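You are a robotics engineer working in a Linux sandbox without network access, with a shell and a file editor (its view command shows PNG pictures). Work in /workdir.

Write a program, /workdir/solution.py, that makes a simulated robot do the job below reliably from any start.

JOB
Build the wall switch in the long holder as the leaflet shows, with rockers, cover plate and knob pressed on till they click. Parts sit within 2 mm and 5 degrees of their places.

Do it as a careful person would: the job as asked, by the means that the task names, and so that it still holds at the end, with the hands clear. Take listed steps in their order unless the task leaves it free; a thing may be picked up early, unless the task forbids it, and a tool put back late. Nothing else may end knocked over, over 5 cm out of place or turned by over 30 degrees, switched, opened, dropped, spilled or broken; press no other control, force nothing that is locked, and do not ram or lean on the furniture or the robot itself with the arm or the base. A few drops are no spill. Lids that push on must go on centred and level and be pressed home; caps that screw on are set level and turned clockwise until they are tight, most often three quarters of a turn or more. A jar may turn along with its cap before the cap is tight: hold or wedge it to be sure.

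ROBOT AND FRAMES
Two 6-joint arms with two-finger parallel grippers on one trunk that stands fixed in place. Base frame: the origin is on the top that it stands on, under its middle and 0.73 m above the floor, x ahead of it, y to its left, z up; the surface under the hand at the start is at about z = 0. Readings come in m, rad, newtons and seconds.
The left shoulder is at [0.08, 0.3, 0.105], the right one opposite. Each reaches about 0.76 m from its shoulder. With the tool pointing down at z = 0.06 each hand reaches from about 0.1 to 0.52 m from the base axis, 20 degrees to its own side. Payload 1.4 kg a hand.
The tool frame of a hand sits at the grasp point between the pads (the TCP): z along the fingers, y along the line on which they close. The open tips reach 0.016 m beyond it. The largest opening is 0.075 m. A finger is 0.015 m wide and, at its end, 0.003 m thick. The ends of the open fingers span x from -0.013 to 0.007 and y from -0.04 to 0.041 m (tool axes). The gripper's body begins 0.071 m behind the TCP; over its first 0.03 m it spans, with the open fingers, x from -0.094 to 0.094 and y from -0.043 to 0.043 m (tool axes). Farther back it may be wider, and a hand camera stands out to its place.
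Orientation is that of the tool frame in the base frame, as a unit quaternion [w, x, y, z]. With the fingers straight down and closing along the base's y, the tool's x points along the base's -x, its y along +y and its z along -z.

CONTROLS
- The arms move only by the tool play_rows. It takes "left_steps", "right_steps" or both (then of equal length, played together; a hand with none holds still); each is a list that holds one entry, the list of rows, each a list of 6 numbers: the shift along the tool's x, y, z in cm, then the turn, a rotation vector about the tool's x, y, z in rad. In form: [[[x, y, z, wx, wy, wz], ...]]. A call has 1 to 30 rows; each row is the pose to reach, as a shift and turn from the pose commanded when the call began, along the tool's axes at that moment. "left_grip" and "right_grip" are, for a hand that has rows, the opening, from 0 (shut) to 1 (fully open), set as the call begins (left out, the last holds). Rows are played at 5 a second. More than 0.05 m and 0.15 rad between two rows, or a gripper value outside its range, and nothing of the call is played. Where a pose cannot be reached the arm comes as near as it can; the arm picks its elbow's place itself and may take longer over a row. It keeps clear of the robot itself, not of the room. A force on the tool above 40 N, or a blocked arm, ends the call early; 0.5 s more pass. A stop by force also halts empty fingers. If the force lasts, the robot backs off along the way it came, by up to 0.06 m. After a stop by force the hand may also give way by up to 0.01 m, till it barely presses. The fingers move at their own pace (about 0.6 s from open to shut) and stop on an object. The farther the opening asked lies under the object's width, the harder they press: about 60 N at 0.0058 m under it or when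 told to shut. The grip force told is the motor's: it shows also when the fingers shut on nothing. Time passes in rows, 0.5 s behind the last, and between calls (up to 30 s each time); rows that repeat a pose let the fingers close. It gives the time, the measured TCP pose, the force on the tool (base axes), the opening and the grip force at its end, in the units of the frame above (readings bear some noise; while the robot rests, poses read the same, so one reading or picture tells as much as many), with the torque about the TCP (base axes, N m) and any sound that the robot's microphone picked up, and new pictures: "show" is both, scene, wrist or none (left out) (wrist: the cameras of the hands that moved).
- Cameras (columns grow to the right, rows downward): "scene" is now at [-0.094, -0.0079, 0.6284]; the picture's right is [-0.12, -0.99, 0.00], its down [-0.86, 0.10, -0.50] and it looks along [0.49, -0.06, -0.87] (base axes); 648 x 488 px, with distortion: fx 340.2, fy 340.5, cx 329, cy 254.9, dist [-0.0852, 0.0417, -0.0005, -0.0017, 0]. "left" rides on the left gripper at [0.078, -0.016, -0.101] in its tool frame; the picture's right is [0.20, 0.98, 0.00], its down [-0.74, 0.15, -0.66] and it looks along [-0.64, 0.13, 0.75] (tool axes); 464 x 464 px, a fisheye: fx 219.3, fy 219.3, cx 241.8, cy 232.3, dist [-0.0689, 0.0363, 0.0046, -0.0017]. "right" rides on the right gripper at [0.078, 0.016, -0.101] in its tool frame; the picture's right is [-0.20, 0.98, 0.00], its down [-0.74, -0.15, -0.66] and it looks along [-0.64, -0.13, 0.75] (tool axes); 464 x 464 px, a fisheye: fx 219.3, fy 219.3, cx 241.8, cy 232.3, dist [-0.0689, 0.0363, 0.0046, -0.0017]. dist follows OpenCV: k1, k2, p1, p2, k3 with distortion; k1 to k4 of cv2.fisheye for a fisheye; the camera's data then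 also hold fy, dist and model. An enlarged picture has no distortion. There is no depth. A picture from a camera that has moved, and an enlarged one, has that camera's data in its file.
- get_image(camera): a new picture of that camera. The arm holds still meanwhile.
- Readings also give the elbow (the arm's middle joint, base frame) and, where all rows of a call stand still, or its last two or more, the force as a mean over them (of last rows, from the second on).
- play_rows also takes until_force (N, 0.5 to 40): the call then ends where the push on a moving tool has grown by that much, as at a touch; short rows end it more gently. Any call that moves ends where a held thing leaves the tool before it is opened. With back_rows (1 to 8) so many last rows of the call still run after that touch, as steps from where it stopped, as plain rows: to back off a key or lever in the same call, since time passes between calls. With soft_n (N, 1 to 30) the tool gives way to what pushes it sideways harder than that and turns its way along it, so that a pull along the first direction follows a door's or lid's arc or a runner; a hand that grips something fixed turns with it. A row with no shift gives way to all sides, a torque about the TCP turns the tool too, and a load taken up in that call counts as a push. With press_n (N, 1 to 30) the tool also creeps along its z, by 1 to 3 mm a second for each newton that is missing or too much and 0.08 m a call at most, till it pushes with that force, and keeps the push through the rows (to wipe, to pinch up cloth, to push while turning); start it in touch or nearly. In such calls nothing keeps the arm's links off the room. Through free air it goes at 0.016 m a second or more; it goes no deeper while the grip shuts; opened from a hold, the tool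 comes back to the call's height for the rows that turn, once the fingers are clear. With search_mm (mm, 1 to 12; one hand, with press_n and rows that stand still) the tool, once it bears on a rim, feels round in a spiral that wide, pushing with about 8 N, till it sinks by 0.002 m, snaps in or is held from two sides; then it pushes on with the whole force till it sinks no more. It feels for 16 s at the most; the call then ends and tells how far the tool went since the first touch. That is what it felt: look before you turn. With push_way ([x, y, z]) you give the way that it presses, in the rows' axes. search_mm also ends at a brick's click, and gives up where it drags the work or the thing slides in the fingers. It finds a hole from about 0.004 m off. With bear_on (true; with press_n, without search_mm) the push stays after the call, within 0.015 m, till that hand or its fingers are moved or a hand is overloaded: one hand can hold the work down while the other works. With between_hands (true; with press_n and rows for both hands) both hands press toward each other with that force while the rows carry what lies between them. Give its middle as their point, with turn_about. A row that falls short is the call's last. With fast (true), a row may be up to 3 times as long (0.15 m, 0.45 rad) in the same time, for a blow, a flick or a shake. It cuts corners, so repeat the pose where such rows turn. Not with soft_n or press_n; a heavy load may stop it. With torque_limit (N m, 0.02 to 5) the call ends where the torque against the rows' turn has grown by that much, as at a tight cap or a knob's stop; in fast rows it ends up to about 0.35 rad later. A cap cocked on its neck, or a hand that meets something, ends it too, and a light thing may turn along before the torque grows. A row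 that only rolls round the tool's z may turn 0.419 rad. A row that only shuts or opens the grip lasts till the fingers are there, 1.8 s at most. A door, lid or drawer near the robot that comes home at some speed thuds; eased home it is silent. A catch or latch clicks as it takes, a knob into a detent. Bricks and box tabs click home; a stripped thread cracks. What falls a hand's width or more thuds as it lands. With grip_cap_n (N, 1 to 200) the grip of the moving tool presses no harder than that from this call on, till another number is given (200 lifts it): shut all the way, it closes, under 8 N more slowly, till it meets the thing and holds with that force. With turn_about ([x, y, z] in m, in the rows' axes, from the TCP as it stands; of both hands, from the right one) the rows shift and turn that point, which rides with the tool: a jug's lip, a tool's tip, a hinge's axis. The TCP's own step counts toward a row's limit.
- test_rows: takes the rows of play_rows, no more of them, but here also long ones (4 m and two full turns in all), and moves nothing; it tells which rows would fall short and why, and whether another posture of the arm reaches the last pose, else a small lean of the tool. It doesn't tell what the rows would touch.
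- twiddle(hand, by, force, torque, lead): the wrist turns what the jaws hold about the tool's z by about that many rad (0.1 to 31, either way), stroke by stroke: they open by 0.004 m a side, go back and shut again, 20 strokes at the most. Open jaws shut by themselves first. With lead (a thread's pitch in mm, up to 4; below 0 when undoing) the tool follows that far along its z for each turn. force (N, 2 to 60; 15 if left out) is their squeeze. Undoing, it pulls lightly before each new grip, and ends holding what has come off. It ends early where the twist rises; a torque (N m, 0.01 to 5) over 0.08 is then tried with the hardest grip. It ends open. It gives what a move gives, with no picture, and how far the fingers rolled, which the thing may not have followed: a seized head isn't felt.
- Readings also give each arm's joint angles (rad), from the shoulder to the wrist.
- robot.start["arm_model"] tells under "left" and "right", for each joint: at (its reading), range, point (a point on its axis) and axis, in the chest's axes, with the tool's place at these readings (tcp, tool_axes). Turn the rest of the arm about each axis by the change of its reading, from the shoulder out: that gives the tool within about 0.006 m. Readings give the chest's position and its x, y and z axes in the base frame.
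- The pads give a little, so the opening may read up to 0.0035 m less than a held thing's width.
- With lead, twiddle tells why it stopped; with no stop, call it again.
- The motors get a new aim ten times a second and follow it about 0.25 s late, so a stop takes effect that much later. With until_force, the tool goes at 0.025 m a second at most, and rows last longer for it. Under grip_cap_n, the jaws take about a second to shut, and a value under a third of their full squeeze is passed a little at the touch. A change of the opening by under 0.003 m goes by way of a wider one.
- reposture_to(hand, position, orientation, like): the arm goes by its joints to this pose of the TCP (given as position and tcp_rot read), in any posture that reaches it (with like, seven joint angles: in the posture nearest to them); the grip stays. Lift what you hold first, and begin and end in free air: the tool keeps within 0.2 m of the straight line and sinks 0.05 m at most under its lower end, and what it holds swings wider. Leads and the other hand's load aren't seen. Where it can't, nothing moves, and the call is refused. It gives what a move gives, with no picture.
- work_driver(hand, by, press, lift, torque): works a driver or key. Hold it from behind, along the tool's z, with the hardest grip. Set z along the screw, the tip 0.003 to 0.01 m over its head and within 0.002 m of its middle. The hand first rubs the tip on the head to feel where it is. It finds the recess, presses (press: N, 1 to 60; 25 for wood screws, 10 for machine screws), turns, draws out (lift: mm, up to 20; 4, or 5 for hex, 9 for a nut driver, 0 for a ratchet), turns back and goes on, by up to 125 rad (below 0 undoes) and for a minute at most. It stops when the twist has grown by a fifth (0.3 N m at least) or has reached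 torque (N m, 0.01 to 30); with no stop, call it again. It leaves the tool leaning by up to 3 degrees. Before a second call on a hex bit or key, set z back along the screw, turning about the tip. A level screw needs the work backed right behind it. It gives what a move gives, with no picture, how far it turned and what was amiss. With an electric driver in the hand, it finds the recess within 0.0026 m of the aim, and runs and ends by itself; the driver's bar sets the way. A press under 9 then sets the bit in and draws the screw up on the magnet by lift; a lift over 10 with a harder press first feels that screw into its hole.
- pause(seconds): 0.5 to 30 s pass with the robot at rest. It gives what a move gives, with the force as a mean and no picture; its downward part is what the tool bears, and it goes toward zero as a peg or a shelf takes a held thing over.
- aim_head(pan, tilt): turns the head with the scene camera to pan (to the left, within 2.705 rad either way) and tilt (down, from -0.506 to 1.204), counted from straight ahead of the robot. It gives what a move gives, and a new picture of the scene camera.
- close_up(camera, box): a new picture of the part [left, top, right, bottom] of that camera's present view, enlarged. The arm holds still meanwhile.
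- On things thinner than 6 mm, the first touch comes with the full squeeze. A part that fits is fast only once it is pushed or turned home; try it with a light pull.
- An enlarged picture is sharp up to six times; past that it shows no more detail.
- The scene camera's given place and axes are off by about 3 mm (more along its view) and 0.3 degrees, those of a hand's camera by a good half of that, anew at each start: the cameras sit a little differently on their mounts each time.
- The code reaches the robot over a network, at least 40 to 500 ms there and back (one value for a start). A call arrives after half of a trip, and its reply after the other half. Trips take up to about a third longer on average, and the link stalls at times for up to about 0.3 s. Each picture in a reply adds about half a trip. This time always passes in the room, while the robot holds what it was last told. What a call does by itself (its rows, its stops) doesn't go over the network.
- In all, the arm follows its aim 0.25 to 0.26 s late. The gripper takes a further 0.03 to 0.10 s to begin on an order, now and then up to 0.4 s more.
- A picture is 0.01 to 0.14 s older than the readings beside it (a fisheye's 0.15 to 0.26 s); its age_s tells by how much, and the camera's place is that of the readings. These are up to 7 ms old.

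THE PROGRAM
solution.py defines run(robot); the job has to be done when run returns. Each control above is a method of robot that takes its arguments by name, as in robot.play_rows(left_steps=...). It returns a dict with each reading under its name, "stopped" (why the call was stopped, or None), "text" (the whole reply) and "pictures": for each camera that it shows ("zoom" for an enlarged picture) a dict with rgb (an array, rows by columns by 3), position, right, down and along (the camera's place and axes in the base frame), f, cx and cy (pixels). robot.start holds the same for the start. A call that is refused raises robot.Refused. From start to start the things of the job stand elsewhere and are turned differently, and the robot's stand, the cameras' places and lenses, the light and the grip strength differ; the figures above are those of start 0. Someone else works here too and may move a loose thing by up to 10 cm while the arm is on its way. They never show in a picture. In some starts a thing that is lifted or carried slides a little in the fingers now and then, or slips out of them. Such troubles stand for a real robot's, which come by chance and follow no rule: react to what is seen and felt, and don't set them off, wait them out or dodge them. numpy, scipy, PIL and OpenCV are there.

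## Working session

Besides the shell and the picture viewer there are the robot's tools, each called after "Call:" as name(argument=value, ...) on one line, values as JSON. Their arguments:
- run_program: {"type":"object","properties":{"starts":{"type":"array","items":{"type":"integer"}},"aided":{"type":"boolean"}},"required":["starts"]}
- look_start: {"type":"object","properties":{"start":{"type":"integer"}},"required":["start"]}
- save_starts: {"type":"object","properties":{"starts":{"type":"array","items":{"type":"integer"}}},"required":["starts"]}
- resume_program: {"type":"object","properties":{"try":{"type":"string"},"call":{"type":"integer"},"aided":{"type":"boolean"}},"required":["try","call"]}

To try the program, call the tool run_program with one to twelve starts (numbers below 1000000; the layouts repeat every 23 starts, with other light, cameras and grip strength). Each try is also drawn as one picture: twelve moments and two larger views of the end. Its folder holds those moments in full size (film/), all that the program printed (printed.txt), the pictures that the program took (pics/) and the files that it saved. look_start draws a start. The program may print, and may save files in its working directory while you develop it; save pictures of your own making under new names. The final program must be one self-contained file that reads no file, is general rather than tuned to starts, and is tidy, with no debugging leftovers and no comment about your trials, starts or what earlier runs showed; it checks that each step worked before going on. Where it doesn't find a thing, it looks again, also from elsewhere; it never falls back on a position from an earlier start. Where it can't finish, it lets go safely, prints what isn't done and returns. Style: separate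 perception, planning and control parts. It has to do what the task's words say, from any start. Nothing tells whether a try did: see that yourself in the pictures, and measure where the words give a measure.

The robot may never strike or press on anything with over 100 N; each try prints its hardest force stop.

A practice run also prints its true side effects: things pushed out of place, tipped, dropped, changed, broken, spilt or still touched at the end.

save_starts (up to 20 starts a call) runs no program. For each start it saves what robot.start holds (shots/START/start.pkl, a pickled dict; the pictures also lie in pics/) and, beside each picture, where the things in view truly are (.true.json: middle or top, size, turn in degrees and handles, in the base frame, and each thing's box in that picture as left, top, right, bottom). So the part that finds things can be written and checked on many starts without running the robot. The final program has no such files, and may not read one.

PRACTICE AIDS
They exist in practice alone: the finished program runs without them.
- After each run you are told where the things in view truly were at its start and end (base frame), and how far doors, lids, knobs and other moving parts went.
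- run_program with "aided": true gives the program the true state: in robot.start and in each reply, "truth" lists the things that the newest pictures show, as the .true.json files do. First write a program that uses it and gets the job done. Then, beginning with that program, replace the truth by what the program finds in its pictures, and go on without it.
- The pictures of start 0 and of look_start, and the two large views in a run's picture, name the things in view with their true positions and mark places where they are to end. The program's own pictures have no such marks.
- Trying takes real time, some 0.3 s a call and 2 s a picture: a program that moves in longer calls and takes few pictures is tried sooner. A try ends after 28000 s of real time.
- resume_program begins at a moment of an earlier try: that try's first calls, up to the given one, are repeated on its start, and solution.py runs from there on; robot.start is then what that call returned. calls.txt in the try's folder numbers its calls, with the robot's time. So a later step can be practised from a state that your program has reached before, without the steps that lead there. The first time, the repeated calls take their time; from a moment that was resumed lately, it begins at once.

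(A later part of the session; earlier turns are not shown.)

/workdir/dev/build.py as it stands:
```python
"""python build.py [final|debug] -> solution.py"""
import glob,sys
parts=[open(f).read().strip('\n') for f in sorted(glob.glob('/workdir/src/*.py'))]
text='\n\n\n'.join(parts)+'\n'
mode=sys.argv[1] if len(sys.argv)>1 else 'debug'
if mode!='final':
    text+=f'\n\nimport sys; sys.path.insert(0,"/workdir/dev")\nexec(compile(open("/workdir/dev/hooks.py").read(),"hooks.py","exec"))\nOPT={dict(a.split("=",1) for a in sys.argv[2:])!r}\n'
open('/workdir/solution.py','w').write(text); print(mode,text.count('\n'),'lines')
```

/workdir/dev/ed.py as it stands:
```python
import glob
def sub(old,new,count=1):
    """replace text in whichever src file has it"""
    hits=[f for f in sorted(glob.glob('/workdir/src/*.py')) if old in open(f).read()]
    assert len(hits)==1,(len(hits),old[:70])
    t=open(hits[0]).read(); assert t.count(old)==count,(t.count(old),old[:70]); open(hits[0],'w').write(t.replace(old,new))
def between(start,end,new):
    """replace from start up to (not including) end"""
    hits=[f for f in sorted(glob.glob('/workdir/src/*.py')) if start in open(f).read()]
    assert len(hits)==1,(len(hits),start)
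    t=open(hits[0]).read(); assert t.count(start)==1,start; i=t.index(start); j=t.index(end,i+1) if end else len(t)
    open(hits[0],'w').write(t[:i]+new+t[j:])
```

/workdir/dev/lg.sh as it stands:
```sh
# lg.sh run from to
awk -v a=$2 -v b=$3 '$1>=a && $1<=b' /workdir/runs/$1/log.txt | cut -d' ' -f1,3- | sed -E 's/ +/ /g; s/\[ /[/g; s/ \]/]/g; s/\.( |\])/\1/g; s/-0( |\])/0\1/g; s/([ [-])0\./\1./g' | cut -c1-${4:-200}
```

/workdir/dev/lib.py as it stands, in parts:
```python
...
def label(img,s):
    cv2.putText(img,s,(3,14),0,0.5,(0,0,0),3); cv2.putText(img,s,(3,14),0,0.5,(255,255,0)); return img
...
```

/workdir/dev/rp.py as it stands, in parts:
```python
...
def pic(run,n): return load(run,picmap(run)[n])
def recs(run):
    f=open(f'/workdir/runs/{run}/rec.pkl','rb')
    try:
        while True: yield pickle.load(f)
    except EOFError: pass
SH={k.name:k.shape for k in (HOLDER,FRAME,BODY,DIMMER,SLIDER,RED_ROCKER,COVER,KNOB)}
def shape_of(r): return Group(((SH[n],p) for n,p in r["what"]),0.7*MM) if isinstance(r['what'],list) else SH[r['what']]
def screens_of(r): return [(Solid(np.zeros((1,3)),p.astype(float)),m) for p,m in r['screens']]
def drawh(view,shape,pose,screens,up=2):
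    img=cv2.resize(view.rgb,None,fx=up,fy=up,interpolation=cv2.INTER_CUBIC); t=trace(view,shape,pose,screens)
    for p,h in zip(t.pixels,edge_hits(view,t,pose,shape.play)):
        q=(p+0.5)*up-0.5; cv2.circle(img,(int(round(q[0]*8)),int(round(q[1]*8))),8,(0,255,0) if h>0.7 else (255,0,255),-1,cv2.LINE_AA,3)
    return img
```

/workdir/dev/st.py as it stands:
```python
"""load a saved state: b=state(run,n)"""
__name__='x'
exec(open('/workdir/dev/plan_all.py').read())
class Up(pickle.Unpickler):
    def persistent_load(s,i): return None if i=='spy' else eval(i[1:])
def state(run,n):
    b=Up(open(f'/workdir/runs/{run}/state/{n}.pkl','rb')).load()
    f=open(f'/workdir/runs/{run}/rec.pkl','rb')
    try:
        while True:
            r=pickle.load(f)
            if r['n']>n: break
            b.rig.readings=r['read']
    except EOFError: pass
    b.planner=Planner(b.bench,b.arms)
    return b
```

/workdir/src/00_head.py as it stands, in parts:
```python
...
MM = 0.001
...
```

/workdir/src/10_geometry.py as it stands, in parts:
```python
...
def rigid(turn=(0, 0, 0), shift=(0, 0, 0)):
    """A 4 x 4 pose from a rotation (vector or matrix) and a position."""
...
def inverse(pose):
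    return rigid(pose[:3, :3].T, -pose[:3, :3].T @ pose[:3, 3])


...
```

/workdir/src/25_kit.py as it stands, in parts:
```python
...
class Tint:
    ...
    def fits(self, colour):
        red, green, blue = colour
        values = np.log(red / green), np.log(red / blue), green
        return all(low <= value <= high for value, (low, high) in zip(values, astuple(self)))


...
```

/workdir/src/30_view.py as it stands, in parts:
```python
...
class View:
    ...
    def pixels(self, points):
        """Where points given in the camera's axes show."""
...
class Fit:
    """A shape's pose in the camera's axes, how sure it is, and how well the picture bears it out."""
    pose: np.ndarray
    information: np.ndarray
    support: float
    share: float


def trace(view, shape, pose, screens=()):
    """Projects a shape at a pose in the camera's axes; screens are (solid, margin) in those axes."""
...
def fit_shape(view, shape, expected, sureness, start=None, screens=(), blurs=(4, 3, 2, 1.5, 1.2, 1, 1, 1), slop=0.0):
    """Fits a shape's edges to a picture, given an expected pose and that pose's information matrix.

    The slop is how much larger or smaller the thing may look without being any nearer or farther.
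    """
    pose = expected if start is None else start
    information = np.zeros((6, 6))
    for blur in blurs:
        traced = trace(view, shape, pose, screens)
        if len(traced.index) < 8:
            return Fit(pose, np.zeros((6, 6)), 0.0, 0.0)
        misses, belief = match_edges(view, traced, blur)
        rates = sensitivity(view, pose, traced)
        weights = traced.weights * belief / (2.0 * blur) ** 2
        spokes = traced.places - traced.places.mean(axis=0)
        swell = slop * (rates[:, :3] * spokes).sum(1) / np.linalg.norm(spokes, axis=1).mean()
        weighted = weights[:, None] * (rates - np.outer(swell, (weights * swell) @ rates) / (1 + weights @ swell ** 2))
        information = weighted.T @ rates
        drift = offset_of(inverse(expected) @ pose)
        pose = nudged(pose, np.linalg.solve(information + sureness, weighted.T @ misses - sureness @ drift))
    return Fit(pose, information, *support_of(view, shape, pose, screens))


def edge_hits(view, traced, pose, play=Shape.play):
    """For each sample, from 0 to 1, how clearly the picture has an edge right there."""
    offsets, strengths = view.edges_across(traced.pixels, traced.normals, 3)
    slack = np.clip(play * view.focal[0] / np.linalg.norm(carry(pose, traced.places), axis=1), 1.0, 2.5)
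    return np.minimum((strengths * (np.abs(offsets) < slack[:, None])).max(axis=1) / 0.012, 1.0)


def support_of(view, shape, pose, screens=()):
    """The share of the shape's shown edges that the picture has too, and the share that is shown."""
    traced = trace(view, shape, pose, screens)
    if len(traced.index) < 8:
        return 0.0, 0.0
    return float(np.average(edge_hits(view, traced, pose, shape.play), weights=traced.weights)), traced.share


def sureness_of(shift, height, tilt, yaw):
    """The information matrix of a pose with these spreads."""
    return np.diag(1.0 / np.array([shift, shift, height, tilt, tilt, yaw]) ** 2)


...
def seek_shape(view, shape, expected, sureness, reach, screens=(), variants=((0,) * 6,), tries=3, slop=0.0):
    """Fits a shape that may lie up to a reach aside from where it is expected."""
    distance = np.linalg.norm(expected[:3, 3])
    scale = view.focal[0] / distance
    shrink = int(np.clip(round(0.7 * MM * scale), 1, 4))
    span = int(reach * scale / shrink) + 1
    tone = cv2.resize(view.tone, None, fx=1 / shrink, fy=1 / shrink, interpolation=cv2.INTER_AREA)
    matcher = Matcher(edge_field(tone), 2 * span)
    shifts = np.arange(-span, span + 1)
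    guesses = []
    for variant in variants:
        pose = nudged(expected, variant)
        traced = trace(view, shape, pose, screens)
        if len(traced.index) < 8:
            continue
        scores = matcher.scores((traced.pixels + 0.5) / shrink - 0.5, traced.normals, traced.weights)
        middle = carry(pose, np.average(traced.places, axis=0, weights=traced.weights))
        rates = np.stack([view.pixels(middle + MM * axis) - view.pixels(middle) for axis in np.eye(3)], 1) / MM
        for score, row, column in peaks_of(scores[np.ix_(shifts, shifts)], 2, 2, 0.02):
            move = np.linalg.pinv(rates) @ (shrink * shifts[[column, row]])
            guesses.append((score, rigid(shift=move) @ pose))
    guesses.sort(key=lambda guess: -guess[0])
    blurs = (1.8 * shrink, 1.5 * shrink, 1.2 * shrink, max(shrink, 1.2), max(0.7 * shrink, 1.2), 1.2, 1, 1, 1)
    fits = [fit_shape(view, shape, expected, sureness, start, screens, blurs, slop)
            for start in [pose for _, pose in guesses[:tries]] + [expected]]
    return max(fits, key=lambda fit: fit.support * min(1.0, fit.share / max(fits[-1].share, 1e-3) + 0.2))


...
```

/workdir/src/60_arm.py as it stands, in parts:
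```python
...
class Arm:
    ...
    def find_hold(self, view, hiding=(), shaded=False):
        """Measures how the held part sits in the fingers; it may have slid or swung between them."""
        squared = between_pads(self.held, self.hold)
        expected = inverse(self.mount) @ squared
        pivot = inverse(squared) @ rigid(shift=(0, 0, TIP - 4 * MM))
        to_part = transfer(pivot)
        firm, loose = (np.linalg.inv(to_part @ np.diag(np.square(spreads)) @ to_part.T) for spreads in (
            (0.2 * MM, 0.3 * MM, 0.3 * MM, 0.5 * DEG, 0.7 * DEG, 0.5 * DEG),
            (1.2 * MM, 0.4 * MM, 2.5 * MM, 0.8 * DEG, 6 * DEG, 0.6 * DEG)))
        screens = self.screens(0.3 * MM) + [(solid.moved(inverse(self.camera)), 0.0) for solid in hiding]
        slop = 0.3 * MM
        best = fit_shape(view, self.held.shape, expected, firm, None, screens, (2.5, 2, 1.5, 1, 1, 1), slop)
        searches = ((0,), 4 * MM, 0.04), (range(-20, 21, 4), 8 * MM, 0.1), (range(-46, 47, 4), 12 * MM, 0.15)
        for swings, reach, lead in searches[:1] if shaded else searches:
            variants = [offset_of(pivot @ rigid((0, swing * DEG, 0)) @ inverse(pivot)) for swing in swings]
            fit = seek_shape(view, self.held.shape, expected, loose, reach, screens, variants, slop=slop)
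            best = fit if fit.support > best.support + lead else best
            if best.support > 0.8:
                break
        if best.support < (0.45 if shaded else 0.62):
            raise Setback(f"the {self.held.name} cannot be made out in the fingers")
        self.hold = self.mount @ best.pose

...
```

```bash
cd /workdir; cat > dev/t46.py <<'E'
exec(open('/workdir/dev/rp.py').read())
run=sys.argv[1]; ims={}; raw={}
for r in recs(run):
    if str(r['n']) in sys.argv[2:] and not(isinstance(r['what'],list) and r['what'][0][0]=='holder'):
        v=pic(run,r['n']); print(r['n'],r['support'],o6(inverse(r['exp'])@r['pose']))
        c=(v.pixels(r['exp'][:3,3])*3).astype(int); crop=np.s_[c[1]-170:c[1]+230,c[0]-290:c[0]+290]
        ims[r['n']]=label(drawh(v,shape_of(r),r['pose'],screens_of(r),3)[crop].copy(),str(r['n'])); raw[r['n']]=cv2.resize(v.rgb,None,fx=3,fy=3,interpolation=cv2.INTER_CUBIC)[crop]
cv2.imwrite('dev/m.png',np.vstack([np.hstack(list(ims.values())),np.hstack(list(raw.values()))])[...,::-1])
E
python dev/t46.py 025_start55 208 210 213;  bash dev/lg.sh 025_start55 213 240 140
```

```text
208 0.8117941430428909 [ 0.65 -0.04  0.26 -0.25 -0.76  0.05]
210 0.7809499273583204 [ 0.6  -0.09  0.31 -0.31 -0.55  0.05]
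210 0.7809499273583204 [ 0.6  -0.09  0.31 -0.31 -0.55  0.05]
210 1.0 [  5.    -0.46  -0.89   0.15 -31.2   -0.06]
213 0.9621416546409843 [-0.56 -0.33 -0.02 -0.08  0.31  0.05]
213 bring [.96] hold [4.9 -.2 -.4 -.1 -32.6 0]
218 set down []
218 LEG left slider 203,-58 1.00 turn 0 lean 0 cant 0 open 44 cost .0 .1s
222 locate [.92] miss [-1.2 -7.6 77.1 -1.7 .4 -.1] moved [-1.4 1.5 .6] jump [1.3 5.6 2.2 -1.3 .1 .4]
224 locate [.98] miss [.8 -1.9 24.3 -.2 -.5 .1] moved [.9 .5 -.2] jump [.3 1.6 1.2 -.5 .4 -.1]
226 locate [.97] miss [.3 -.3 1.1 0 -.1 -.1] moved [.2 1.5 0] jump [.3 -.5 -.3 .2 .1 .1]
228 locate [.96] miss [.4 .4 -.3 .1 -.4 .1] moved [.1 .5 0] jump [.1 -.6 0 .2 .1 .1]
230 got 26.9 hold [-.7 0 .3 0 .3 0] err [1.3 6.2 3.4 -1.2 1.6 -1.2]
232 bring [.98] hold [-.5 .1 .1 0 -.1 -.1]
234 watch insert [.98, .8] miss [2 -.3 28.6 .8 .4 .6] hold [-.4 .1 .1 0 -.6 0] jump [-2.8 .1 -1.3 -.6 -.1 -.2] Fz -.2
236 watch line_up [.98, .87] miss [-.1 .9 8.4 .2 .2 .2] hold [-.4 .1 .1 0 -.9 -.1] jump [.2 .6 0 -.1 -.1 -.1] Fz .9
238 watch line_up [.97, .85] miss [0 .5 8.4 .1 .1 -.1] hold [-.4 .1 .1 0 -1.1 -.1] jump [-.1 0 0 0 0 .1] Fz .2
240 watch push_home [.97, .83] miss [-.1 .8 0 .1 0 -.1] hold [-.4 .1 .1 0 -1 -.1] jump [0 .4 0 0 0 0] Fz 2.6
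240 PUSH contact slider True
```

View /workdir/dev/m.png

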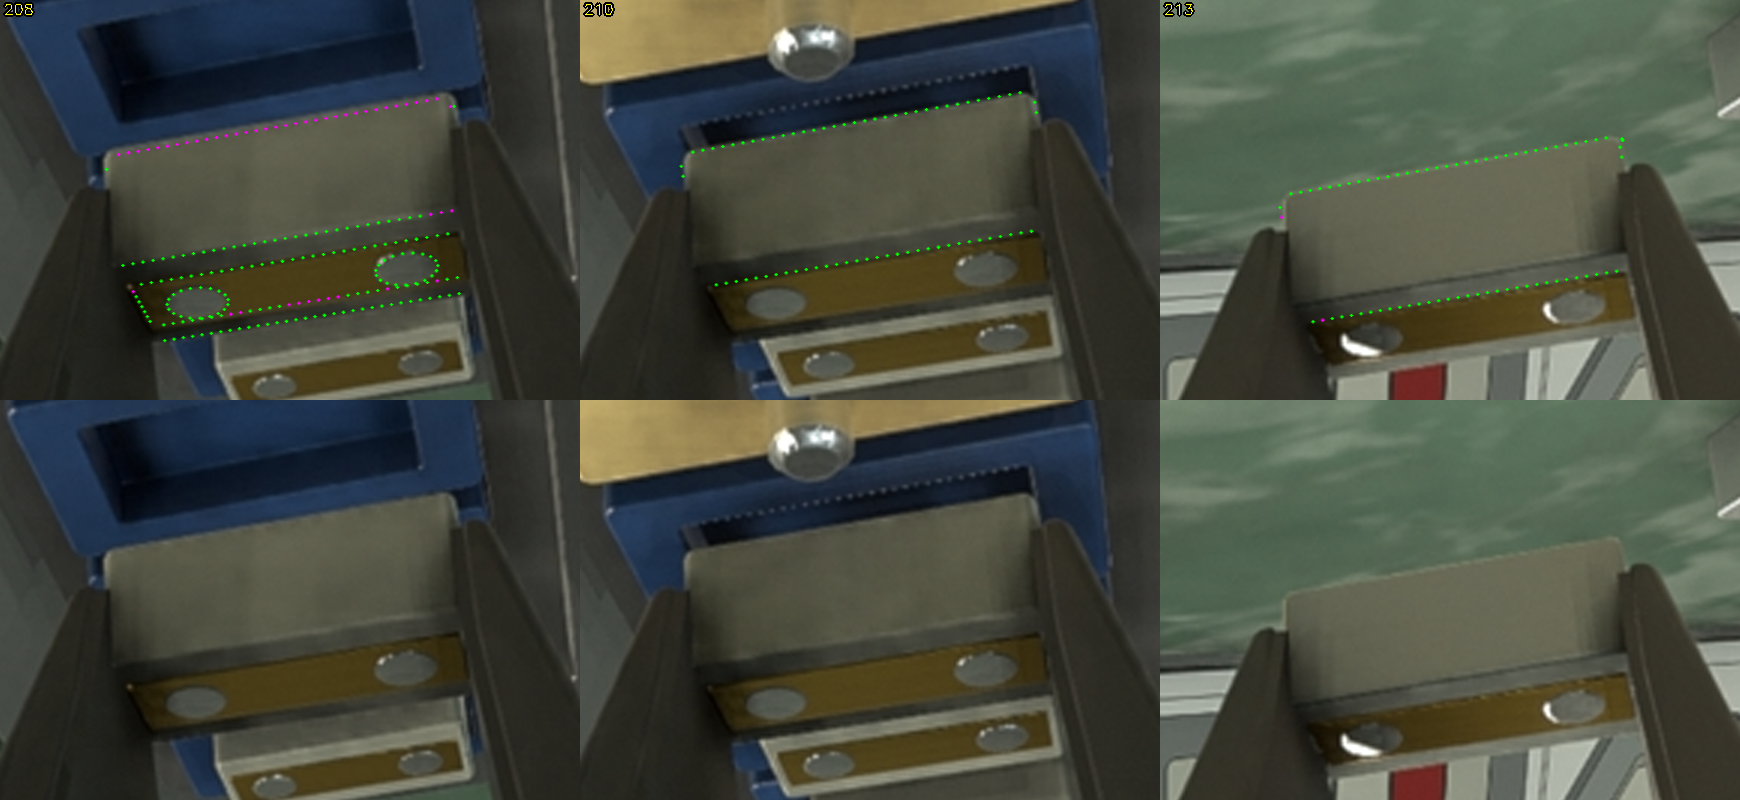

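```bash
cd /workdir; export OMP_NUM_THREADS=1 OPENBLAS_NUM_THREADS=1; cat > /tmp/e.py <<'E'
exec(open('/workdir/dev/ed.py').read())
between('''    return max(fits, key=lambda fit: fit.support * min(1.0, fit.share''',None,'''    return max(fits, key=lambda fit: fit.support * min(1.0, fit.extent / max(fits[-1].extent, 1.0) + 0.2))


def best_nearby(view, shape, fit, expected, sureness, screens):
    """A fit, or a clearly better one next to it: among parallel edges it may have caught on the wrong ones."""
    while 0.4 < fit.support < 0.9:
        starts = [fit.pose @ rigid(shift=step * axis) for axis in np.eye(3) for step in (-3.5 * MM, 3.5 * MM)]
        rival = max((fit_shape(view, shape, expected, sureness, start, screens, (3, 2.5, 2, 1.5, 1.2, 1, 1))
                     for start in starts), key=lambda rival: rival.support)
        if rival.support < fit.support + 0.05:
            break
        fit = rival
    return fit
''')
sub('''    support: float
    share: float


def trace''','''    support: float = 0.0    # the share of its shown edges that the picture has too
    share: float = 0.0      # the share of its edges that is shown
    extent: float = 0.0     # the weight of its shown samples


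def trace''')
sub('''            return Fit(pose, np.zeros((6, 6)), 0.0, 0.0)''','''            return Fit(pose, np.zeros((6, 6)))''')
sub('''    return Fit(pose, information, *support_of(view, shape, pose, screens))
''','''    traced = trace(view, shape, pose, screens)
    extent = traced.weights.sum()
    support = edge_hits(view, traced, pose, shape.play) @ traced.weights / extent if len(traced.index) >= 8 else 0.0
    return Fit(pose, information, support, traced.share, extent)
''')
between('def support_of(','def sureness_of','')
sub('''            fit = seek_shape(view, self.held.shape, expected, loose, reach, screens, variants, slop=slop)
''','''            fit = seek_shape(view, self.held.shape, expected, loose, reach, screens, variants, slop=slop)
            if self.held.large:
                fit = best_nearby(view, self.held.shape, fit, expected, loose, screens)
''')
E
python /tmp/e.py; grep -n "support_of" -r src dev/*.py | cut -c1-80
cat > dev/t50.py <<'E'
"""replay recorded seeks whose result moved a lot from expected; compare with current code"""
exec(open('/workdir/dev/rp.py').read())
for run in sys.argv[1:]:
    run=run.split('/')[-1]
    if not os.path.exists(f'/workdir/runs/{run}/rec.pkl'): continue
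    for r in recs(run):
        d=o6(inverse(r['exp'])@r['pose'])
        if r['tag'] in('watch','bring') and isinstance(r['what'],str) and r['what'] in SH and abs(d[4])>8 and r['support']>0.8:
            try: v=pic(run,r['n'])
            except KeyError: continue
            f=seek_shape(v,shape_of(r),r['exp'],r['sure'],r['reach'],screens_of(r),*r['a'],slop=.3*MM)
            print(run,r['n'],r['what'],'%.2f %.0f -> %.2f %.0f'%(r['support'],d[4],f.support,o6(inverse(r['exp'])@f.pose)[4]),flush=True)
E
python dev/t50.py runs/02[2-5]_*
```

```text
022_start35 48 switch frame 0.97 27 -> 0.97 27
022_start50 36 switch frame 0.96 29 -> 0.96 29
023_start58 60 switch frame 0.95 26 -> 0.95 26
023_start58 280 contact slider 0.93 -8 -> 0.93 -8
023_start65 151 switch body 0.83 -18 -> 0.83 -18
025_start55 210 contact slider 1.00 -31 -> 0.78 -1
025_start88 98 switch body 0.81 9 -> 0.81 9
025_start89 306 red rocker 0.84 14 -> 0.84 14
```

```bash
cd /workdir; export OMP_NUM_THREADS=1 OPENBLAS_NUM_THREADS=1; cat dev/sim.sh; python dev/build.py debug; cp -r src snap/s8; python -c "
import ast;ast.parse(open('solution.py').read())"; grep -n "m\[0\]\|members" dev/hooks.py dev/sim.py | cut -c1-160; timeout 500 python dev/t28.py 2>&1 | tail -4 | cut -c1-200
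```

```text
cd /workdir; (OMP_NUM_THREADS=1 python dev/sim.py $1 $(seq 0 11) > /tmp/a.txt 2>&1 &  OMP_NUM_THREADS=1 python dev/sim.py $1 $(seq 12 22) > /tmp/b.txt 2>&1; wait); echo; cat /tmp/a.txt /tmp/b.txt | sed -E 's/ +/ /g; s/\[ /[/g; s/\.( |\])/\1/g'
debug 2355 lines
dev/hooks.py:40:    what=[(NAMES.get(id(m[0])),m[1]) for m in shape.members] if isinstance(shape,Group) else NAMES.get(id(shape),'fingers')
  File "/workdir/dev/t28.py", line 13, in <module>
    F=[f for f in TUM if re.search(sys.argv[1],f) and (len(sys.argv)<3 or tload(f)['T'])]; print(len(F))
                                   ~~~~~~~~^^^
IndexError: list index out of range
```

Call:
run_program(starts=[92,93,95,96,97,98,99,100,101,102,103,104])

```text
start 92: the program ran to its end; ended at 1015 s after 433 calls; force stops 0; side effects: none; picture: runs/026_start92/film.png
truly, at the start (base frame, m): switch frame middle [0.132, 0.119, 0.006], turned -91.0 degrees; switch body middle [0.206, -0.08, 0.01], turned -129.0 degrees; contact slider middle [0.205, -0.167, 0.006], turned 99.0 degrees; switch body middle [0.237, 0.099, 0.01], turned 144.0 degrees; contact slider middle [0.431, -0.345, 0.006], turned 171.0 degrees; switch body middle [0.148, -0.259, 0.01], turned -5.0 degrees; contact slider middle [0.422, -0.102, 0.006], turned -59.0 degrees; dimmer module middle [0.408, 0.064, 0.015], turned 163.0 degrees; red rocker middle [0.323, -0.252, 0.006], turned 119.0 degrees; white rocker middle [0.399, -0.242, 0.006], turned 116.0 degrees; white rocker middle [0.211, -0.345, 0.006], turned 20.0 degrees; cover plate middle [0.363, 0.182, 0.004], turned 81.0 degrees; dimmer knob middle [0.332, -0.178, 0.008], turned 77.0 degrees; contact deck middle [0.37, -0.47, 0.008],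 turned -85.0 degrees; contact deck middle [0.465, -0.47, 0.008], turned -96.0 degrees; contact deck middle [0.275, -0.47, 0.008], turned -93.0 degrees
truly, at the end (base frame, m): switch frame middle [0.315, -0.005, 0.017], turned -90.0 degrees; switch body middle [0.315, 0.033, 0.024], turned -90.0 degrees; contact slider middle [0.205, -0.167, 0.006], turned 99.0 degrees; switch body middle [0.315, 0.007, 0.024], turned 90.0 degrees; contact slider middle [0.431, -0.345, 0.006], turned 171.0 degrees; switch body middle [0.113, -0.338, 0.01], turned -5.0 degrees; contact slider middle [0.422, -0.102, 0.006], turned -59.0 degrees; dimmer module middle [0.408, 0.064, 0.015], turned 163.0 degrees; red rocker middle [0.323, -0.252, 0.006], turned 119.0 degrees; white rocker middle [0.399, -0.242, 0.006], turned 116.0 degrees; white rocker middle [0.211, -0.345, 0.006], turned 20.0 degrees; cover plate middle [0.363, 0.182, 0.004], turned 81.0 degrees; dimmer knob middle [0.332, -0.178, 0.008], turned 77.0 degrees; contact deck middle [0.275, -0.47, 0.008], turned -93.0 degrees; rear plate middle [0.275, -0.59, 0.041], turned -86.0 degrees; contact deck middle [0.37, -0.47, 0.008], turned -85.0 degrees
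switch body: the switch body is not where it was seen
Stopped: the switch body could not be fitted.
Not fitted: switch body, dimmer module, contact slider, contact slider, contact slider, red rocker, white rocker, white rocker, cover plate, dimmer knob

start 93: the program ran to its end; ended at 801 s after 383 calls; force stops 0; side effects: none; picture: runs/026_start93/film.png
truly, at the start (base frame, m): switch frame middle [0.176, 0.229, 0.006], turned -11.0 degrees; switch body middle [0.4, -0.168, 0.01], turned 124.0 degrees; contact slider middle [0.198, 0.014, 0.006], turned -135.0 degrees; switch body middle [0.333, -0.034, 0.01], turned -63.0 degrees; contact slider middle [0.31, -0.256, 0.006], turned 89.0 degrees; switch body middle [0.142, 0.057, 0.01], turned 52.0 degrees; contact slider middle [0.293, -0.102, 0.006], turned 117.0 degrees; dimmer module middle [0.483, -0.24, 0.015], turned -107.0 degrees; red rocker middle [0.222, 0.072, 0.006], turned 20.0 degrees; white rocker middle [0.198, -0.199, 0.006], turned -140.0 degrees; white rocker middle [0.45, 0.008, 0.006], turned -178.0 degrees; cover plate middle [0.348, 0.311, 0.004], turned -91.0 degrees; dimmer knob middle [0.235, -0.09, 0.008], turned 19.0 degrees; contact deck middle [0.37, -0.37, 0.008], turned -85.0 degrees; contact deck middle [0.465, -0.37, 0.008], turned -96.0 degrees; contact deck middle [0.275, -0.37, 0.008], turned -93.0 degrees
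truly, at the end (base frame, m): switch frame middle [0.315, 0.095, 0.017], turned -90.0 degrees; switch body middle [0.316, 0.108, 0.024], turned -90.0 degrees; switch body middle [0.316, 0.133, 0.024], turned -90.0 degrees; dimmer module middle [0.316, 0.058, 0.029], turned -90.0 degrees; red rocker middle [0.316, 0.133, 0.039], turned 90.0 degrees; white rocker middle [0.316, 0.083, 0.039], turned 90.0 degrees; white rocker middle [0.316, 0.108, 0.039], turned 90.0 degrees; cover plate middle [0.315, 0.095, 0.027], turned -90.0 degrees; dimmer knob middle [0.316, 0.058, 0.042], turned 108.0 degrees; rear plate middle [0.275, -0.49, 0.041], turned -86.0 degrees; contact deck middle [0.275, -0.37, 0.008], turned -93.0 degrees; front plate middle [0.37, -0.49, 0.009], turned -95.0 degrees; contact deck middle [0.37, -0.37, 0.008], turned -85.0 degrees; marking plate middle [0.465, -0.49, 0.004], turned -83.0 degrees; contact deck middle [0.465, -0.37, 0.008], turned -96.0 degrees
The wall switch is built.

start 95: the program ran to its end; ended at 606 s after 326 calls; force stops 0; side effects: none; picture: runs/026_start95/film.png
truly, at the start (base frame, m): switch frame middle [0.164, 0.203, 0.006], turned -4.0 degrees; switch body middle [0.216, -0.01, 0.01], turned 139.0 degrees; contact slider middle [0.289, -0.183, 0.006], turned 8.0 degrees; switch body middle [0.443, -0.326, 0.01], turned -152.0 degrees; contact slider middle [0.213, -0.158, 0.006], turned 158.0 degrees; switch body middle [0.16, -0.223, 0.01], turned 173.0 degrees; contact slider middle [0.348, -0.145, 0.006], turned 170.0 degrees; dimmer module middle [0.419, -0.106, 0.015], turned -8.0 degrees; red rocker middle [0.09, -0.096, 0.006], turned 174.0 degrees; white rocker middle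 [0.177, 0.104, 0.006], turned -116.0 degrees; white rocker middle [0.421, 0.048, 0.006], turned 179.0 degrees; cover plate middle [0.356, 0.194, 0.004], turned -132.0 degrees; dimmer knob middle [0.236, -0.201, 0.008], turned -78.0 degrees; contact deck middle [0.37, -0.47, 0.008], turned -85.0 degrees; contact deck middle [0.465, -0.47, 0.008], turned -96.0 degrees; contact deck middle [0.275, -0.47, 0.008], turned -93.0 degrees
truly, at the end (base frame, m): switch frame middle [0.315, -0.005, 0.017], turned -90.0 degrees; switch body middle [0.316, -0.018, 0.024], turned -90.0 degrees; dimmer module middle [0.315, -0.042, 0.029], turned 90.0 degrees; red rocker middle [0.316, 0.033, 0.039], turned 91.0 degrees; white rocker middle [0.315, 0.007, 0.039], turned -91.0 degrees; white rocker middle [0.316, -0.018, 0.039], turned 90.0 degrees; cover plate middle [0.315, -0.005, 0.027], turned -90.0 degrees; dimmer knob middle [0.315, -0.042, 0.042], turned 73.0 degrees; contact deck middle [0.275, -0.47, 0.008], turned -93.0 degrees; rear plate middle [0.275, -0.59, 0.041], turned -86.0 degrees; contact deck middle [0.37, -0.47, 0.008], turned -85.0 degrees; front plate middle [0.37, -0.59, 0.009], turned -95.0 degrees; contact deck middle [0.465, -0.47, 0.008], turned -96.0 degrees; marking plate middle [0.465, -0.59, 0.004], turned -83.0 degrees
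The wall switch is built.

start 96: the program ran to its end; ended at 985 s after 390 calls; force stops 0; side effects: none; picture: runs/026_start96/film.png
truly, at the start (base frame, m): switch frame middle [0.14, 0.178, 0.006], turned -17.0 degrees; switch body middle [0.262, 0.17, 0.01], turned 40.0 degrees; contact slider middle [0.348, -0.103, 0.006], turned -108.0 degrees; switch body middle [0.036, -0.17, 0.01], turned -76.0 degrees; contact slider middle [0.41, -0.041, 0.006], turned 165.0 degrees; switch body middle [0.266, -0.104, 0.01], turned -91.0 degrees; contact slider middle [0.408, -0.24, 0.006], turned 167.0 degrees; dimmer module middle [0.145, -0.017, 0.015], turned 71.0 degrees; red rocker middle [0.198, 0.055, 0.006], turned -60.0 degrees; white rocker middle [0.45, 0.056, 0.006], turned -79.0 degrees; white rocker middle [0.474, -0.321, 0.006], turned 132.0 degrees; cover plate middle [0.382, 0.27, 0.004], turned -28.0 degrees; dimmer knob middle [0.465, -0.266, 0.008], turned -157.0 degrees; contact deck middle [0.37, -0.42, 0.008], turned -85.0 degrees; contact deck middle [0.465, -0.42, 0.008], turned -96.0 degrees; contact deck middle [0.275, -0.42, 0.008], turned -93.0 degrees
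truly, at the end (base frame, m): switch frame middle [0.315, 0.045, 0.017], turned -90.0 degrees; switch body middle [0.315, 0.083, 0.024], turned 90.0 degrees; switch body middle [0.315, 0.032, 0.024], turned -90.0 degrees; contact slider middle [0.315, 0.032, 0.034], turned 180.0 degrees; dimmer module middle [0.316, 0.008, 0.029], turned 90.0 degrees; red rocker middle [0.315, 0.083, 0.039], turned -90.0 degrees; white rocker middle [0.315, 0.032, 0.039], turned -90.0 degrees; white rocker middle [0.315, 0.057, 0.039], turned -90.0 degrees; cover plate middle [0.315, 0.045, 0.027], turned -90.0 degrees; dimmer knob middle [0.316, 0.008, 0.042], turned 19.0 degrees; rear plate middle [0.275, -0.54, 0.041], turned -86.0 degrees; contact deck middle [0.275, -0.42, 0.008], turned -93.0 degrees; front plate middle [0.37, -0.54, 0.009], turned -95.0 degrees; contact deck middle [0.37, -0.42, 0.008], turned -85.0 degrees; marking plate middle [0.465, -0.54, 0.004], turned -83.0 degrees; contact deck middle [0.465, -0.42, 0.008], turned -96.0 degrees
switch frame: the left arm was stopped: stopped in row 3 (left hand): the held thing left the tool; the commanded pose is now the measured one
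switch frame: the switch frame has shifted too far in the fingers
switch body: the left arm was stopped: it has no room there
switch body: the left arm was stopped: it has no room there
The wall switch is built.

start 97: the program ran to its end; ended at 819 s after 393 calls; force stops 0; side effects: none; picture: runs/026_start97/film.png
truly, at the start (base frame, m): switch frame middle [0.225, 0.461, 0.006], turned 71.0 degrees; switch body middle [0.137, 0.163, 0.01], turned 141.0 degrees; contact slider middle [0.153, 0.27, 0.006], turned -145.0 degrees; switch body middle [0.331, -0.099, 0.01], turned 8.0 degrees; contact slider middle [0.376, 0.056, 0.006], turned 94.0 degrees; switch body middle [0.227, 0.004, 0.01], turned -172.0 degrees; contact slider middle [0.42, 0.171, 0.006], turned -119.0 degrees; dimmer module middle [0.432, -0.145, 0.015], turned 1.0 degrees; red rocker middle [0.369, -0.195, 0.006], turned 115.0 degrees; white rocker middle [0.443, 0.033, 0.006], turned -126.0 degrees; white rocker middle [0.299, 0.055, 0.006], turned -156.0 degrees; cover plate middle [0.427, 0.461, 0.004], turned 51.0 degrees; dimmer knob middle [0.21, -0.109, 0.008], turned -179.0 degrees; contact deck middle [0.37, -0.27, 0.008], turned -85.0 degrees; contact deck middle [0.465, -0.27, 0.008], turned -96.0 degrees; front plate middle [0.37, -0.39, 0.009], turned -95.0 degrees
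truly, at the end (base frame, m): switch frame middle [0.315, 0.195, 0.017], turned 90.0 degrees; switch body middle [0.316, 0.208, 0.024], turned -90.0 degrees; contact slider middle [0.316, 0.208, 0.034], turned -180.0 degrees; contact slider middle [0.316, 0.232, 0.034], turned 0.0 degrees; dimmer module middle [0.316, 0.157, 0.029], turned 90.0 degrees; red rocker middle [0.316, 0.232, 0.039], turned 90.0 degrees; white rocker middle [0.316, 0.183, 0.039], turned 90.0 degrees; white rocker middle [0.316, 0.208, 0.039], turned 90.0 degrees; cover plate middle [0.315, 0.195, 0.027], turned 90.0 degrees; dimmer knob middle [0.316, 0.157, 0.042], turned -90.0 degrees; rear plate middle [0.275, -0.39, 0.041], turned -86.0 degrees; contact deck middle [0.275, -0.27, 0.008], turned -93.0 degrees; front plate middle [0.37, -0.39, 0.009], turned -95.0 degrees; contact deck middle [0.37, -0.27, 0.008], turned -85.0 degrees; marking plate middle [0.465, -0.39, 0.004], turned -83.0 degrees; flat spindle middle [0.455, -0.68, 0.048], turned -90.0 degrees
The wall switch is built.

start 98: the program ran to its end; ended at 615 s after 366 calls; force stops 0; side effects: none; picture: runs/026_start98/film.png
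truly, at the start (base frame, m): switch frame middle [0.214, 0.241, 0.006], turned 166.0 degrees; switch body middle [0.344, -0.118, 0.01], turned -155.0 degrees; contact slider middle [0.362, 0.238, 0.006], turned 163.0 degrees; switch body middle [0.066, -0.098, 0.01], turned -158.0 degrees; contact slider middle [0.426, 0.03, 0.006], turned -6.0 degrees; switch body middle [0.255, -0.198, 0.01], turned 117.0 degrees; contact slider middle [0.206, -0.12, 0.006], turned 2.0 degrees; dimmer module middle [0.421, -0.111, 0.015], turned -118.0 degrees; red rocker middle [0.275, -0.099, 0.006], turned 140.0 degrees; white rocker middle [0.418, 0.206, 0.006], turned 170.0 degrees; white rocker middle [0.202, 0.101, 0.006], turned 10.0 degrees; cover plate middle [0.414, 0.419, 0.004], turned -46.0 degrees; dimmer knob middle [0.245, -0.273, 0.008], turned -172.0 degrees; contact deck middle [0.37, -0.37, 0.008], turned -85.0 degrees; contact deck middle [0.465, -0.37, 0.008], turned -96.0 degrees; contact deck middle [0.275, -0.37, 0.008], turned -93.0 degrees
truly, at the end (base frame, m): switch frame middle [0.315, 0.095, 0.017], turned -90.0 degrees; switch body middle [0.315, 0.083, 0.024], turned -90.0 degrees; contact slider middle [0.315, 0.133, 0.034], turned 180.0 degrees; contact slider middle [0.315, 0.082, 0.034], turned 0.0 degrees; dimmer module middle [0.316, 0.058, 0.029], turned -90.0 degrees; red rocker middle [0.315, 0.133, 0.039], turned 90.0 degrees; white rocker middle [0.315, 0.083, 0.039], turned 91.0 degrees; white rocker middle [0.315, 0.108, 0.039], turned 90.0 degrees; cover plate middle [0.315, 0.095, 0.027], turned -90.0 degrees; dimmer knob middle [0.316, 0.058, 0.042], turned 9.0 degrees; rear plate middle [0.275, -0.49, 0.041], turned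 -86.0 degrees; contact deck middle [0.275, -0.37, 0.008], turned -93.0 degrees; front plate middle [0.37, -0.49, 0.009], turned -95.0 degrees; contact deck middle [0.37, -0.37, 0.008], turned -85.0 degrees; marking plate middle [0.465, -0.49, 0.004], turned -83.0 degrees; contact deck middle [0.465, -0.37, 0.008], turned -96.0 degrees
switch frame: the switch frame is not where it was seen
The wall switch is built.

start 99: the program ran to its end; ended at 714 s after 344 calls; force stops 0; side effects: none; picture: runs/026_start99/film.png
truly, at the start (base frame, m): switch frame middle [0.237, 0.19, 0.006], turned -30.0 degrees; switch body middle [0.235, -0.022, 0.01], turned 102.0 degrees; contact slider middle [0.346, -0.207, 0.006], turned 140.0 degrees; switch body middle [0.176, 0.04, 0.01], turned -167.0 degrees; contact slider middle [0.431, -0.018, 0.006], turned 99.0 degrees; switch body middle [0.285, -0.225, 0.01], turned -102.0 degrees; contact slider middle [0.263, -0.289, 0.006], turned 73.0 degrees; dimmer module middle [0.481, -0.355, 0.015], turned 20.0 degrees; red rocker middle [0.313, -0.315, 0.006], turned -2.0 degrees; white rocker middle [0.457, 0.054, 0.006], turned 15.0 degrees; white rocker middle [0.41, -0.327, 0.006], turned -36.0 degrees; cover plate middle [0.395, 0.191, 0.004], turned 83.0 degrees; dimmer knob middle [0.085, 0.007, 0.008], turned -178.0 degrees; contact deck middle [0.37, -0.47, 0.008], turned -85.0 degrees; contact deck middle [0.465, -0.47, 0.008], turned -96.0 degrees; contact deck middle [0.275, -0.47, 0.008], turned -93.0 degrees
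truly, at the end (base frame, m): switch frame middle [0.315, -0.005, 0.017], turned -90.0 degrees; switch body middle [0.315, -0.017, 0.024], turned 90.0 degrees; contact slider middle [0.315, -0.017, 0.034], turned 180.0 degrees; dimmer module middle [0.315, -0.042, 0.029], turned 90.0 degrees; red rocker middle [0.315, 0.033, 0.039], turned 90.0 degrees; white rocker middle [0.315, -0.017, 0.039], turned -90.0 degrees; white rocker middle [0.316, 0.008, 0.039], turned 90.0 degrees; cover plate middle [0.315, -0.005, 0.027], turned 90.0 degrees; dimmer knob middle [0.315, -0.042, 0.042], turned -26.0 degrees; contact deck middle [0.275, -0.47, 0.008], turned -93.0 degrees; rear plate middle [0.275, -0.59, 0.041], turned -86.0 degrees; contact deck middle [0.37, -0.47, 0.008], turned -85.0 degrees; front plate middle [0.37, -0.59, 0.009], turned -95.0 degrees; contact deck middle [0.465, -0.47, 0.008], turned -96.0 degrees; marking plate middle [0.465, -0.59, 0.004], turned -83.0 degrees
white rocker: the white rocker is not where it was seen
The wall switch is built.

start 100: the program ran to its end; ended at 122 s after 84 calls; force stops 0; side effects: none; picture: runs/026_start100/film.png
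truly, at the start (base frame, m): switch frame middle [0.109, -0.072, 0.006], turned -94.0 degrees; switch body middle [0.183, 0.02, 0.01], turned -28.0 degrees; contact slider middle [0.209, -0.375, 0.006], turned 169.0 degrees; switch body middle [0.323, -0.285, 0.01], turned 43.0 degrees; contact slider middle [0.408, -0.164, 0.006], turned -74.0 degrees; switch body middle [0.184, -0.514, 0.01], turned -16.0 degrees; contact slider middle [0.222, -0.109, 0.006], turned -107.0 degrees; dimmer module middle [0.254, -0.235, 0.015], turned -86.0 degrees; red rocker middle [0.368, 0.026, 0.006], turned -101.0 degrees; white rocker middle [0.482, -0.28, 0.006], turned 44.0 degrees; white rocker middle [0.411, -0.038, 0.006], turned 49.0 degrees; cover plate middle [0.136, 0.164, 0.004], turned -19.0 degrees; dimmer knob middle [0.404, -0.27, 0.008], turned 31.0 degrees; contact deck middle [0.37, -0.57, 0.008], turned -85.0 degrees; contact deck middle [0.465, -0.57, 0.008], turned -96.0 degrees; contact deck middle [0.275, -0.57, 0.008], turned -93.0 degrees
truly, at the end (base frame, m): switch frame middle [0.05, -0.096, 0.006], turned -97.0 degrees; switch body middle [0.183, 0.02, 0.01], turned -28.0 degrees; contact slider middle [0.209, -0.375, 0.006], turned 169.0 degrees; switch body middle [0.323, -0.285, 0.01], turned 43.0 degrees; contact slider middle [0.408, -0.164, 0.006], turned -74.0 degrees; switch body middle [0.184, -0.514, 0.01], turned -16.0 degrees; contact slider middle [0.222, -0.109, 0.006], turned -107.0 degrees; dimmer module middle [0.254, -0.235, 0.015], turned -86.0 degrees; red rocker middle [0.368, 0.026, 0.006], turned -101.0 degrees; white rocker middle [0.482, -0.28, 0.006], turned 44.0 degrees; white rocker middle [0.411, -0.038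, 0.006], turned 49.0 degrees; cover plate middle [0.136, 0.164, 0.004], turned -19.0 degrees; dimmer knob middle [0.404, -0.27, 0.008], turned 31.0 degrees; contact deck middle [0.275, -0.57, 0.008], turned -93.0 degrees; rear plate middle [0.275, -0.69, 0.041], turned -86.0 degrees; contact deck middle [0.37, -0.57, 0.008], turned -85.0 degrees
switch frame: the switch frame is not where it was seen
switch frame: the fingers did not get round the switch frame
Stopped: the switch frame could not be fitted.
Not fitted: switch frame, switch body, switch body, switch body, dimmer module, contact slider, contact slider, contact slider, red rocker, white rocker, white rocker, cover plate, dimmer knob

start 101: the program ran to its end; ended at 687 s after 354 calls; force stops 0; side effects: none; picture: runs/026_start101/film.png
truly, at the start (base frame, m): switch frame middle [0.289, 0.336, 0.006], turned 148.0 degrees; switch body middle [0.439, 0.032, 0.01], turned 63.0 degrees; contact slider middle [0.432, -0.246, 0.006], turned 178.0 degrees; switch body middle [0.095, -0.058, 0.01], turned 16.0 degrees; contact slider middle [0.393, -0.082, 0.006], turned 179.0 degrees; switch body middle [0.171, -0.173, 0.01], turned -119.0 degrees; contact slider middle [0.186, -0.101, 0.006], turned -100.0 degrees; dimmer module middle [0.19, -0.03, 0.015], turned 0.0 degrees; red rocker middle [0.453, 0.17, 0.006], turned 142.0 degrees; white rocker middle [0.393, 0.144, 0.006], turned 164.0 degrees; white rocker middle [0.207, 0.056, 0.006], turned 6.0 degrees; cover plate middle [0.168, 0.176, 0.004], turned 142.0 degrees; dimmer knob middle [0.26, -0.094, 0.008], turned 7.0 degrees; contact deck middle [0.37, -0.32, 0.008], turned -85.0 degrees; contact deck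 middle [0.465, -0.32, 0.008], turned -96.0 degrees; contact deck middle [0.275, -0.32, 0.008], turned -93.0 degrees
truly, at the end (base frame, m): switch frame middle [0.315, 0.145, 0.017], turned 90.0 degrees; switch body middle [0.315, 0.158, 0.024], turned -90.0 degrees; contact slider middle [0.315, 0.158, 0.034], turned -180.0 degrees; dimmer module middle [0.315, 0.108, 0.029], turned 90.0 degrees; red rocker middle [0.314, 0.182, 0.039], turned 90.0 degrees; white rocker middle [0.315, 0.158, 0.039], turned 90.0 degrees; white rocker middle [0.315, 0.133, 0.039], turned 90.0 degrees; cover plate middle [0.315, 0.145, 0.027], turned 90.0 degrees; dimmer knob middle [0.315, 0.108, 0.042], turned 67.0 degrees; rear plate middle [0.275, -0.44, 0.041], turned -86.0 degrees; contact deck middle [0.275, -0.32, 0.008], turned -93.0 degrees; front plate middle [0.37, -0.44, 0.009], turned -95.0 degrees; contact deck middle [0.37, -0.32, 0.008], turned -85.0 degrees; marking plate middle [0.465, -0.44, 0.004], turned -83.0 degrees; contact deck middle [0.465, -0.32, 0.008], turned -96.0 degrees; flat spindle middle [0.455, -0.73, 0.048], turned -90.0 degrees
The wall switch is built.

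start 102: the program ran to its end; ended at 680 s after 351 calls; force stops 0; side effects: none; picture: runs/026_start102/film.png
truly, at the start (base frame, m): switch frame middle [0.179, 0.03, 0.006], turned -127.0 degrees; switch body middle [0.199, -0.174, 0.01], turned -171.0 degrees; contact slider middle [0.231, -0.228, 0.006], turned -10.0 degrees; switch body middle [0.197, -0.078, 0.01], turned 89.0 degrees; contact slider middle [0.105, -0.163, 0.006], turned 115.0 degrees; switch body middle [0.413, -0.198, 0.01], turned 136.0 degrees; contact slider middle [0.356, 0.011, 0.006], turned 144.0 degrees; dimmer module middle [0.072, -0.441, 0.015], turned 113.0 degrees; red rocker middle [0.314, -0.403, 0.006], turned 42.0 degrees; white rocker middle [0.277, -0.28, 0.006], turned 123.0 degrees; white rocker middle [0.55, -0.419, 0.006], turned -170.0 degrees; cover plate middle [0.231, 0.187, 0.004], turned 7.0 degrees; dimmer knob middle [0.408, -0.388, 0.008], turned -114.0 degrees; contact deck middle [0.37, -0.57, 0.008], turned -85.0 degrees; contact deck middle [0.465, -0.57, 0.008], turned -96.0 degrees; wall switch leaflet middle [0.61, -0.07, 0.133], turned -88.0 degrees
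truly, at the end (base frame, m): switch frame middle [0.315, -0.105, 0.017], turned -90.0 degrees; switch body middle [0.316, -0.118, 0.024], turned 90.0 degrees; contact slider middle [0.316, -0.093, 0.034], turned -180.0 degrees; dimmer module middle [0.316, -0.142, 0.029], turned 90.0 degrees; red rocker middle [0.315, -0.068, 0.039], turned -91.0 degrees; white rocker middle [0.316, -0.093, 0.039], turned -90.0 degrees; white rocker middle [0.316, -0.118, 0.039], turned -90.0 degrees; cover plate middle [0.315, -0.105, 0.027], turned -90.0 degrees; dimmer knob middle [0.316, -0.142, 0.042], turned 94.0 degrees; contact deck middle [0.275, -0.57, 0.008], turned -93.0 degrees; rear plate middle [0.275, -0.69, 0.041], turned -86.0 degrees; contact deck middle [0.37, -0.57, 0.008], turned -85.0 degrees; front plate middle [0.37, -0.69, 0.009], turned -95.0 degrees; contact deck middle [0.465, -0.57, 0.008], turned -96.0 degrees; marking plate middle [0.465, -0.69, 0.004], turned -83.0 degrees
The wall switch is built.

start 103: the program ran to its end; ended at 767 s after 361 calls; force stops 0; side effects: none; picture: runs/026_start103/film.png
truly, at the start (base frame, m): switch frame middle [0.183, 0.145, 0.006], turned -138.0 degrees; switch body middle [0.337, -0.376, 0.01], turned -80.0 degrees; contact slider middle [0.36, -0.241, 0.006], turned 101.0 degrees; switch body middle [0.097, -0.071, 0.01], turned -19.0 degrees; contact slider middle [0.419, 0.004, 0.006], turned -13.0 degrees; switch body middle [0.462, -0.178, 0.01], turned 14.0 degrees; contact slider middle [0.227, -0.379, 0.006], turned 161.0 degrees; dimmer module middle [0.484, -0.43, 0.015], turned -110.0 degrees; red rocker middle [0.201, -0.018, 0.006], turned -154.0 degrees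; white rocker middle [0.109, -0.159, 0.006], turned 41.0 degrees; white rocker middle [0.183, -0.256, 0.006], turned -67.0 degrees; cover plate middle [0.427, 0.105, 0.004], turned 115.0 degrees; dimmer knob middle [0.35, -0.453, 0.008], turned 108.0 degrees; wall switch leaflet middle [0.609, -0.181, 0.133], turned -93.0 degrees; contact deck middle [0.37, -0.57, 0.008], turned -85.0 degrees; contact deck middle [0.465, -0.57, 0.008], turned -96.0 degrees
truly, at the end (base frame, m): switch frame middle [0.315, -0.105, 0.017], turned -90.0 degrees; switch body middle [0.315, -0.117, 0.024], turned -90.0 degrees; contact slider middle [0.315, -0.117, 0.034], turned 0.0 degrees; switch body middle [0.315, -0.092, 0.024], turned 90.0 degrees; dimmer module middle [0.316, -0.142, 0.029], turned 90.0 degrees; red rocker middle [0.315, -0.067, 0.039], turned -91.0 degrees; white rocker middle [0.315, -0.092, 0.039], turned 89.0 degrees; white rocker middle [0.315, -0.117, 0.039], turned 90.0 degrees; cover plate middle [0.315, -0.105, 0.027], turned 90.0 degrees; dimmer knob middle [0.316, -0.142, 0.042], turned -43.0 degrees; contact deck middle [0.275, -0.57, 0.008], turned -93.0 degrees; rear plate middle [0.275, -0.69, 0.041], turned -86.0 degrees; contact deck middle [0.37, -0.57, 0.008], turned -85.0 degrees; front plate middle [0.37, -0.69, 0.009], turned -95.0 degrees; contact deck middle [0.465, -0.57, 0.008], turned -96.0 degrees; marking plate middle [0.465, -0.69, 0.004], turned -83.0 degrees
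switch body: the switch body is not where it was seen
cover plate: the cover plate has shifted too far in the fingers
The wall switch is built.

start 104: the program ran to its end; ended at 783 s after 413 calls; force stops 0; side effects: none; picture: runs/026_start104/film.png
truly, at the start (base frame, m): switch frame middle [0.009, -0.191, 0.006], turned 23.0 degrees; switch body middle [0.349, -0.265, 0.01], turned 163.0 degrees; contact slider middle [0.128, -0.072, 0.006], turned 86.0 degrees; switch body middle [0.377, -0.315, 0.01], turned -35.0 degrees; contact slider middle [0.426, -0.2, 0.006], turned 17.0 degrees; switch body middle [0.605, -0.208, 0.01], turned 55.0 degrees; contact slider middle [0.292, -0.486, 0.006], turned -78.0 degrees; dimmer module middle [0.144, -0.254, 0.015], turned 65.0 degrees; red rocker middle [0.349, -0.169, 0.006], turned 145.0 degrees; white rocker middle [0.501, -0.257, 0.006], turned -157.0 degrees; white rocker middle [0.342, -0.442, 0.006], turned -17.0 degrees; cover plate middle [0.193, 0.011, 0.004], turned 145.0 degrees; dimmer knob middle [0.246, -0.291, 0.008], turned -139.0 degrees; contact deck middle [0.527, -0.491, 0.008], turned -48.0 degrees; contact deck middle [0.594, -0.424, 0.008], turned -40.0 degrees; contact deck middle [0.661, -0.357, 0.008], turned -51.0 degrees
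truly, at the end (base frame, m): switch frame middle [0.227, -0.134, 0.017], turned -45.0 degrees; switch body middle [0.201, -0.108, 0.024], turned -45.0 degrees; switch body middle [0.218, -0.126, 0.024], turned 135.0 degrees; contact slider middle [0.201, -0.108, 0.034], turned -135.0 degrees; switch body middle [0.236, -0.143, 0.024], turned -45.0 degrees; dimmer module middle [0.253, -0.161, 0.029], turned 135.0 degrees; red rocker middle [0.201, -0.108, 0.039], turned -45.0 degrees; white rocker middle [0.236, -0.143, 0.039], turned -46.0 degrees; white rocker middle [0.218, -0.126, 0.039], turned 134.0 degrees; cover plate middle [0.227, -0.134, 0.027], turned -45.0 degrees; dimmer knob middle [0.253, -0.161, 0.042], turned 86.0 degrees; wall switch leaflet middle [0.468, 0.021, 0.133], turned -39.0 degrees
switch frame: the switch frame is not where it was seen
switch frame: the right arm has no clear way
The wall switch is built.
```

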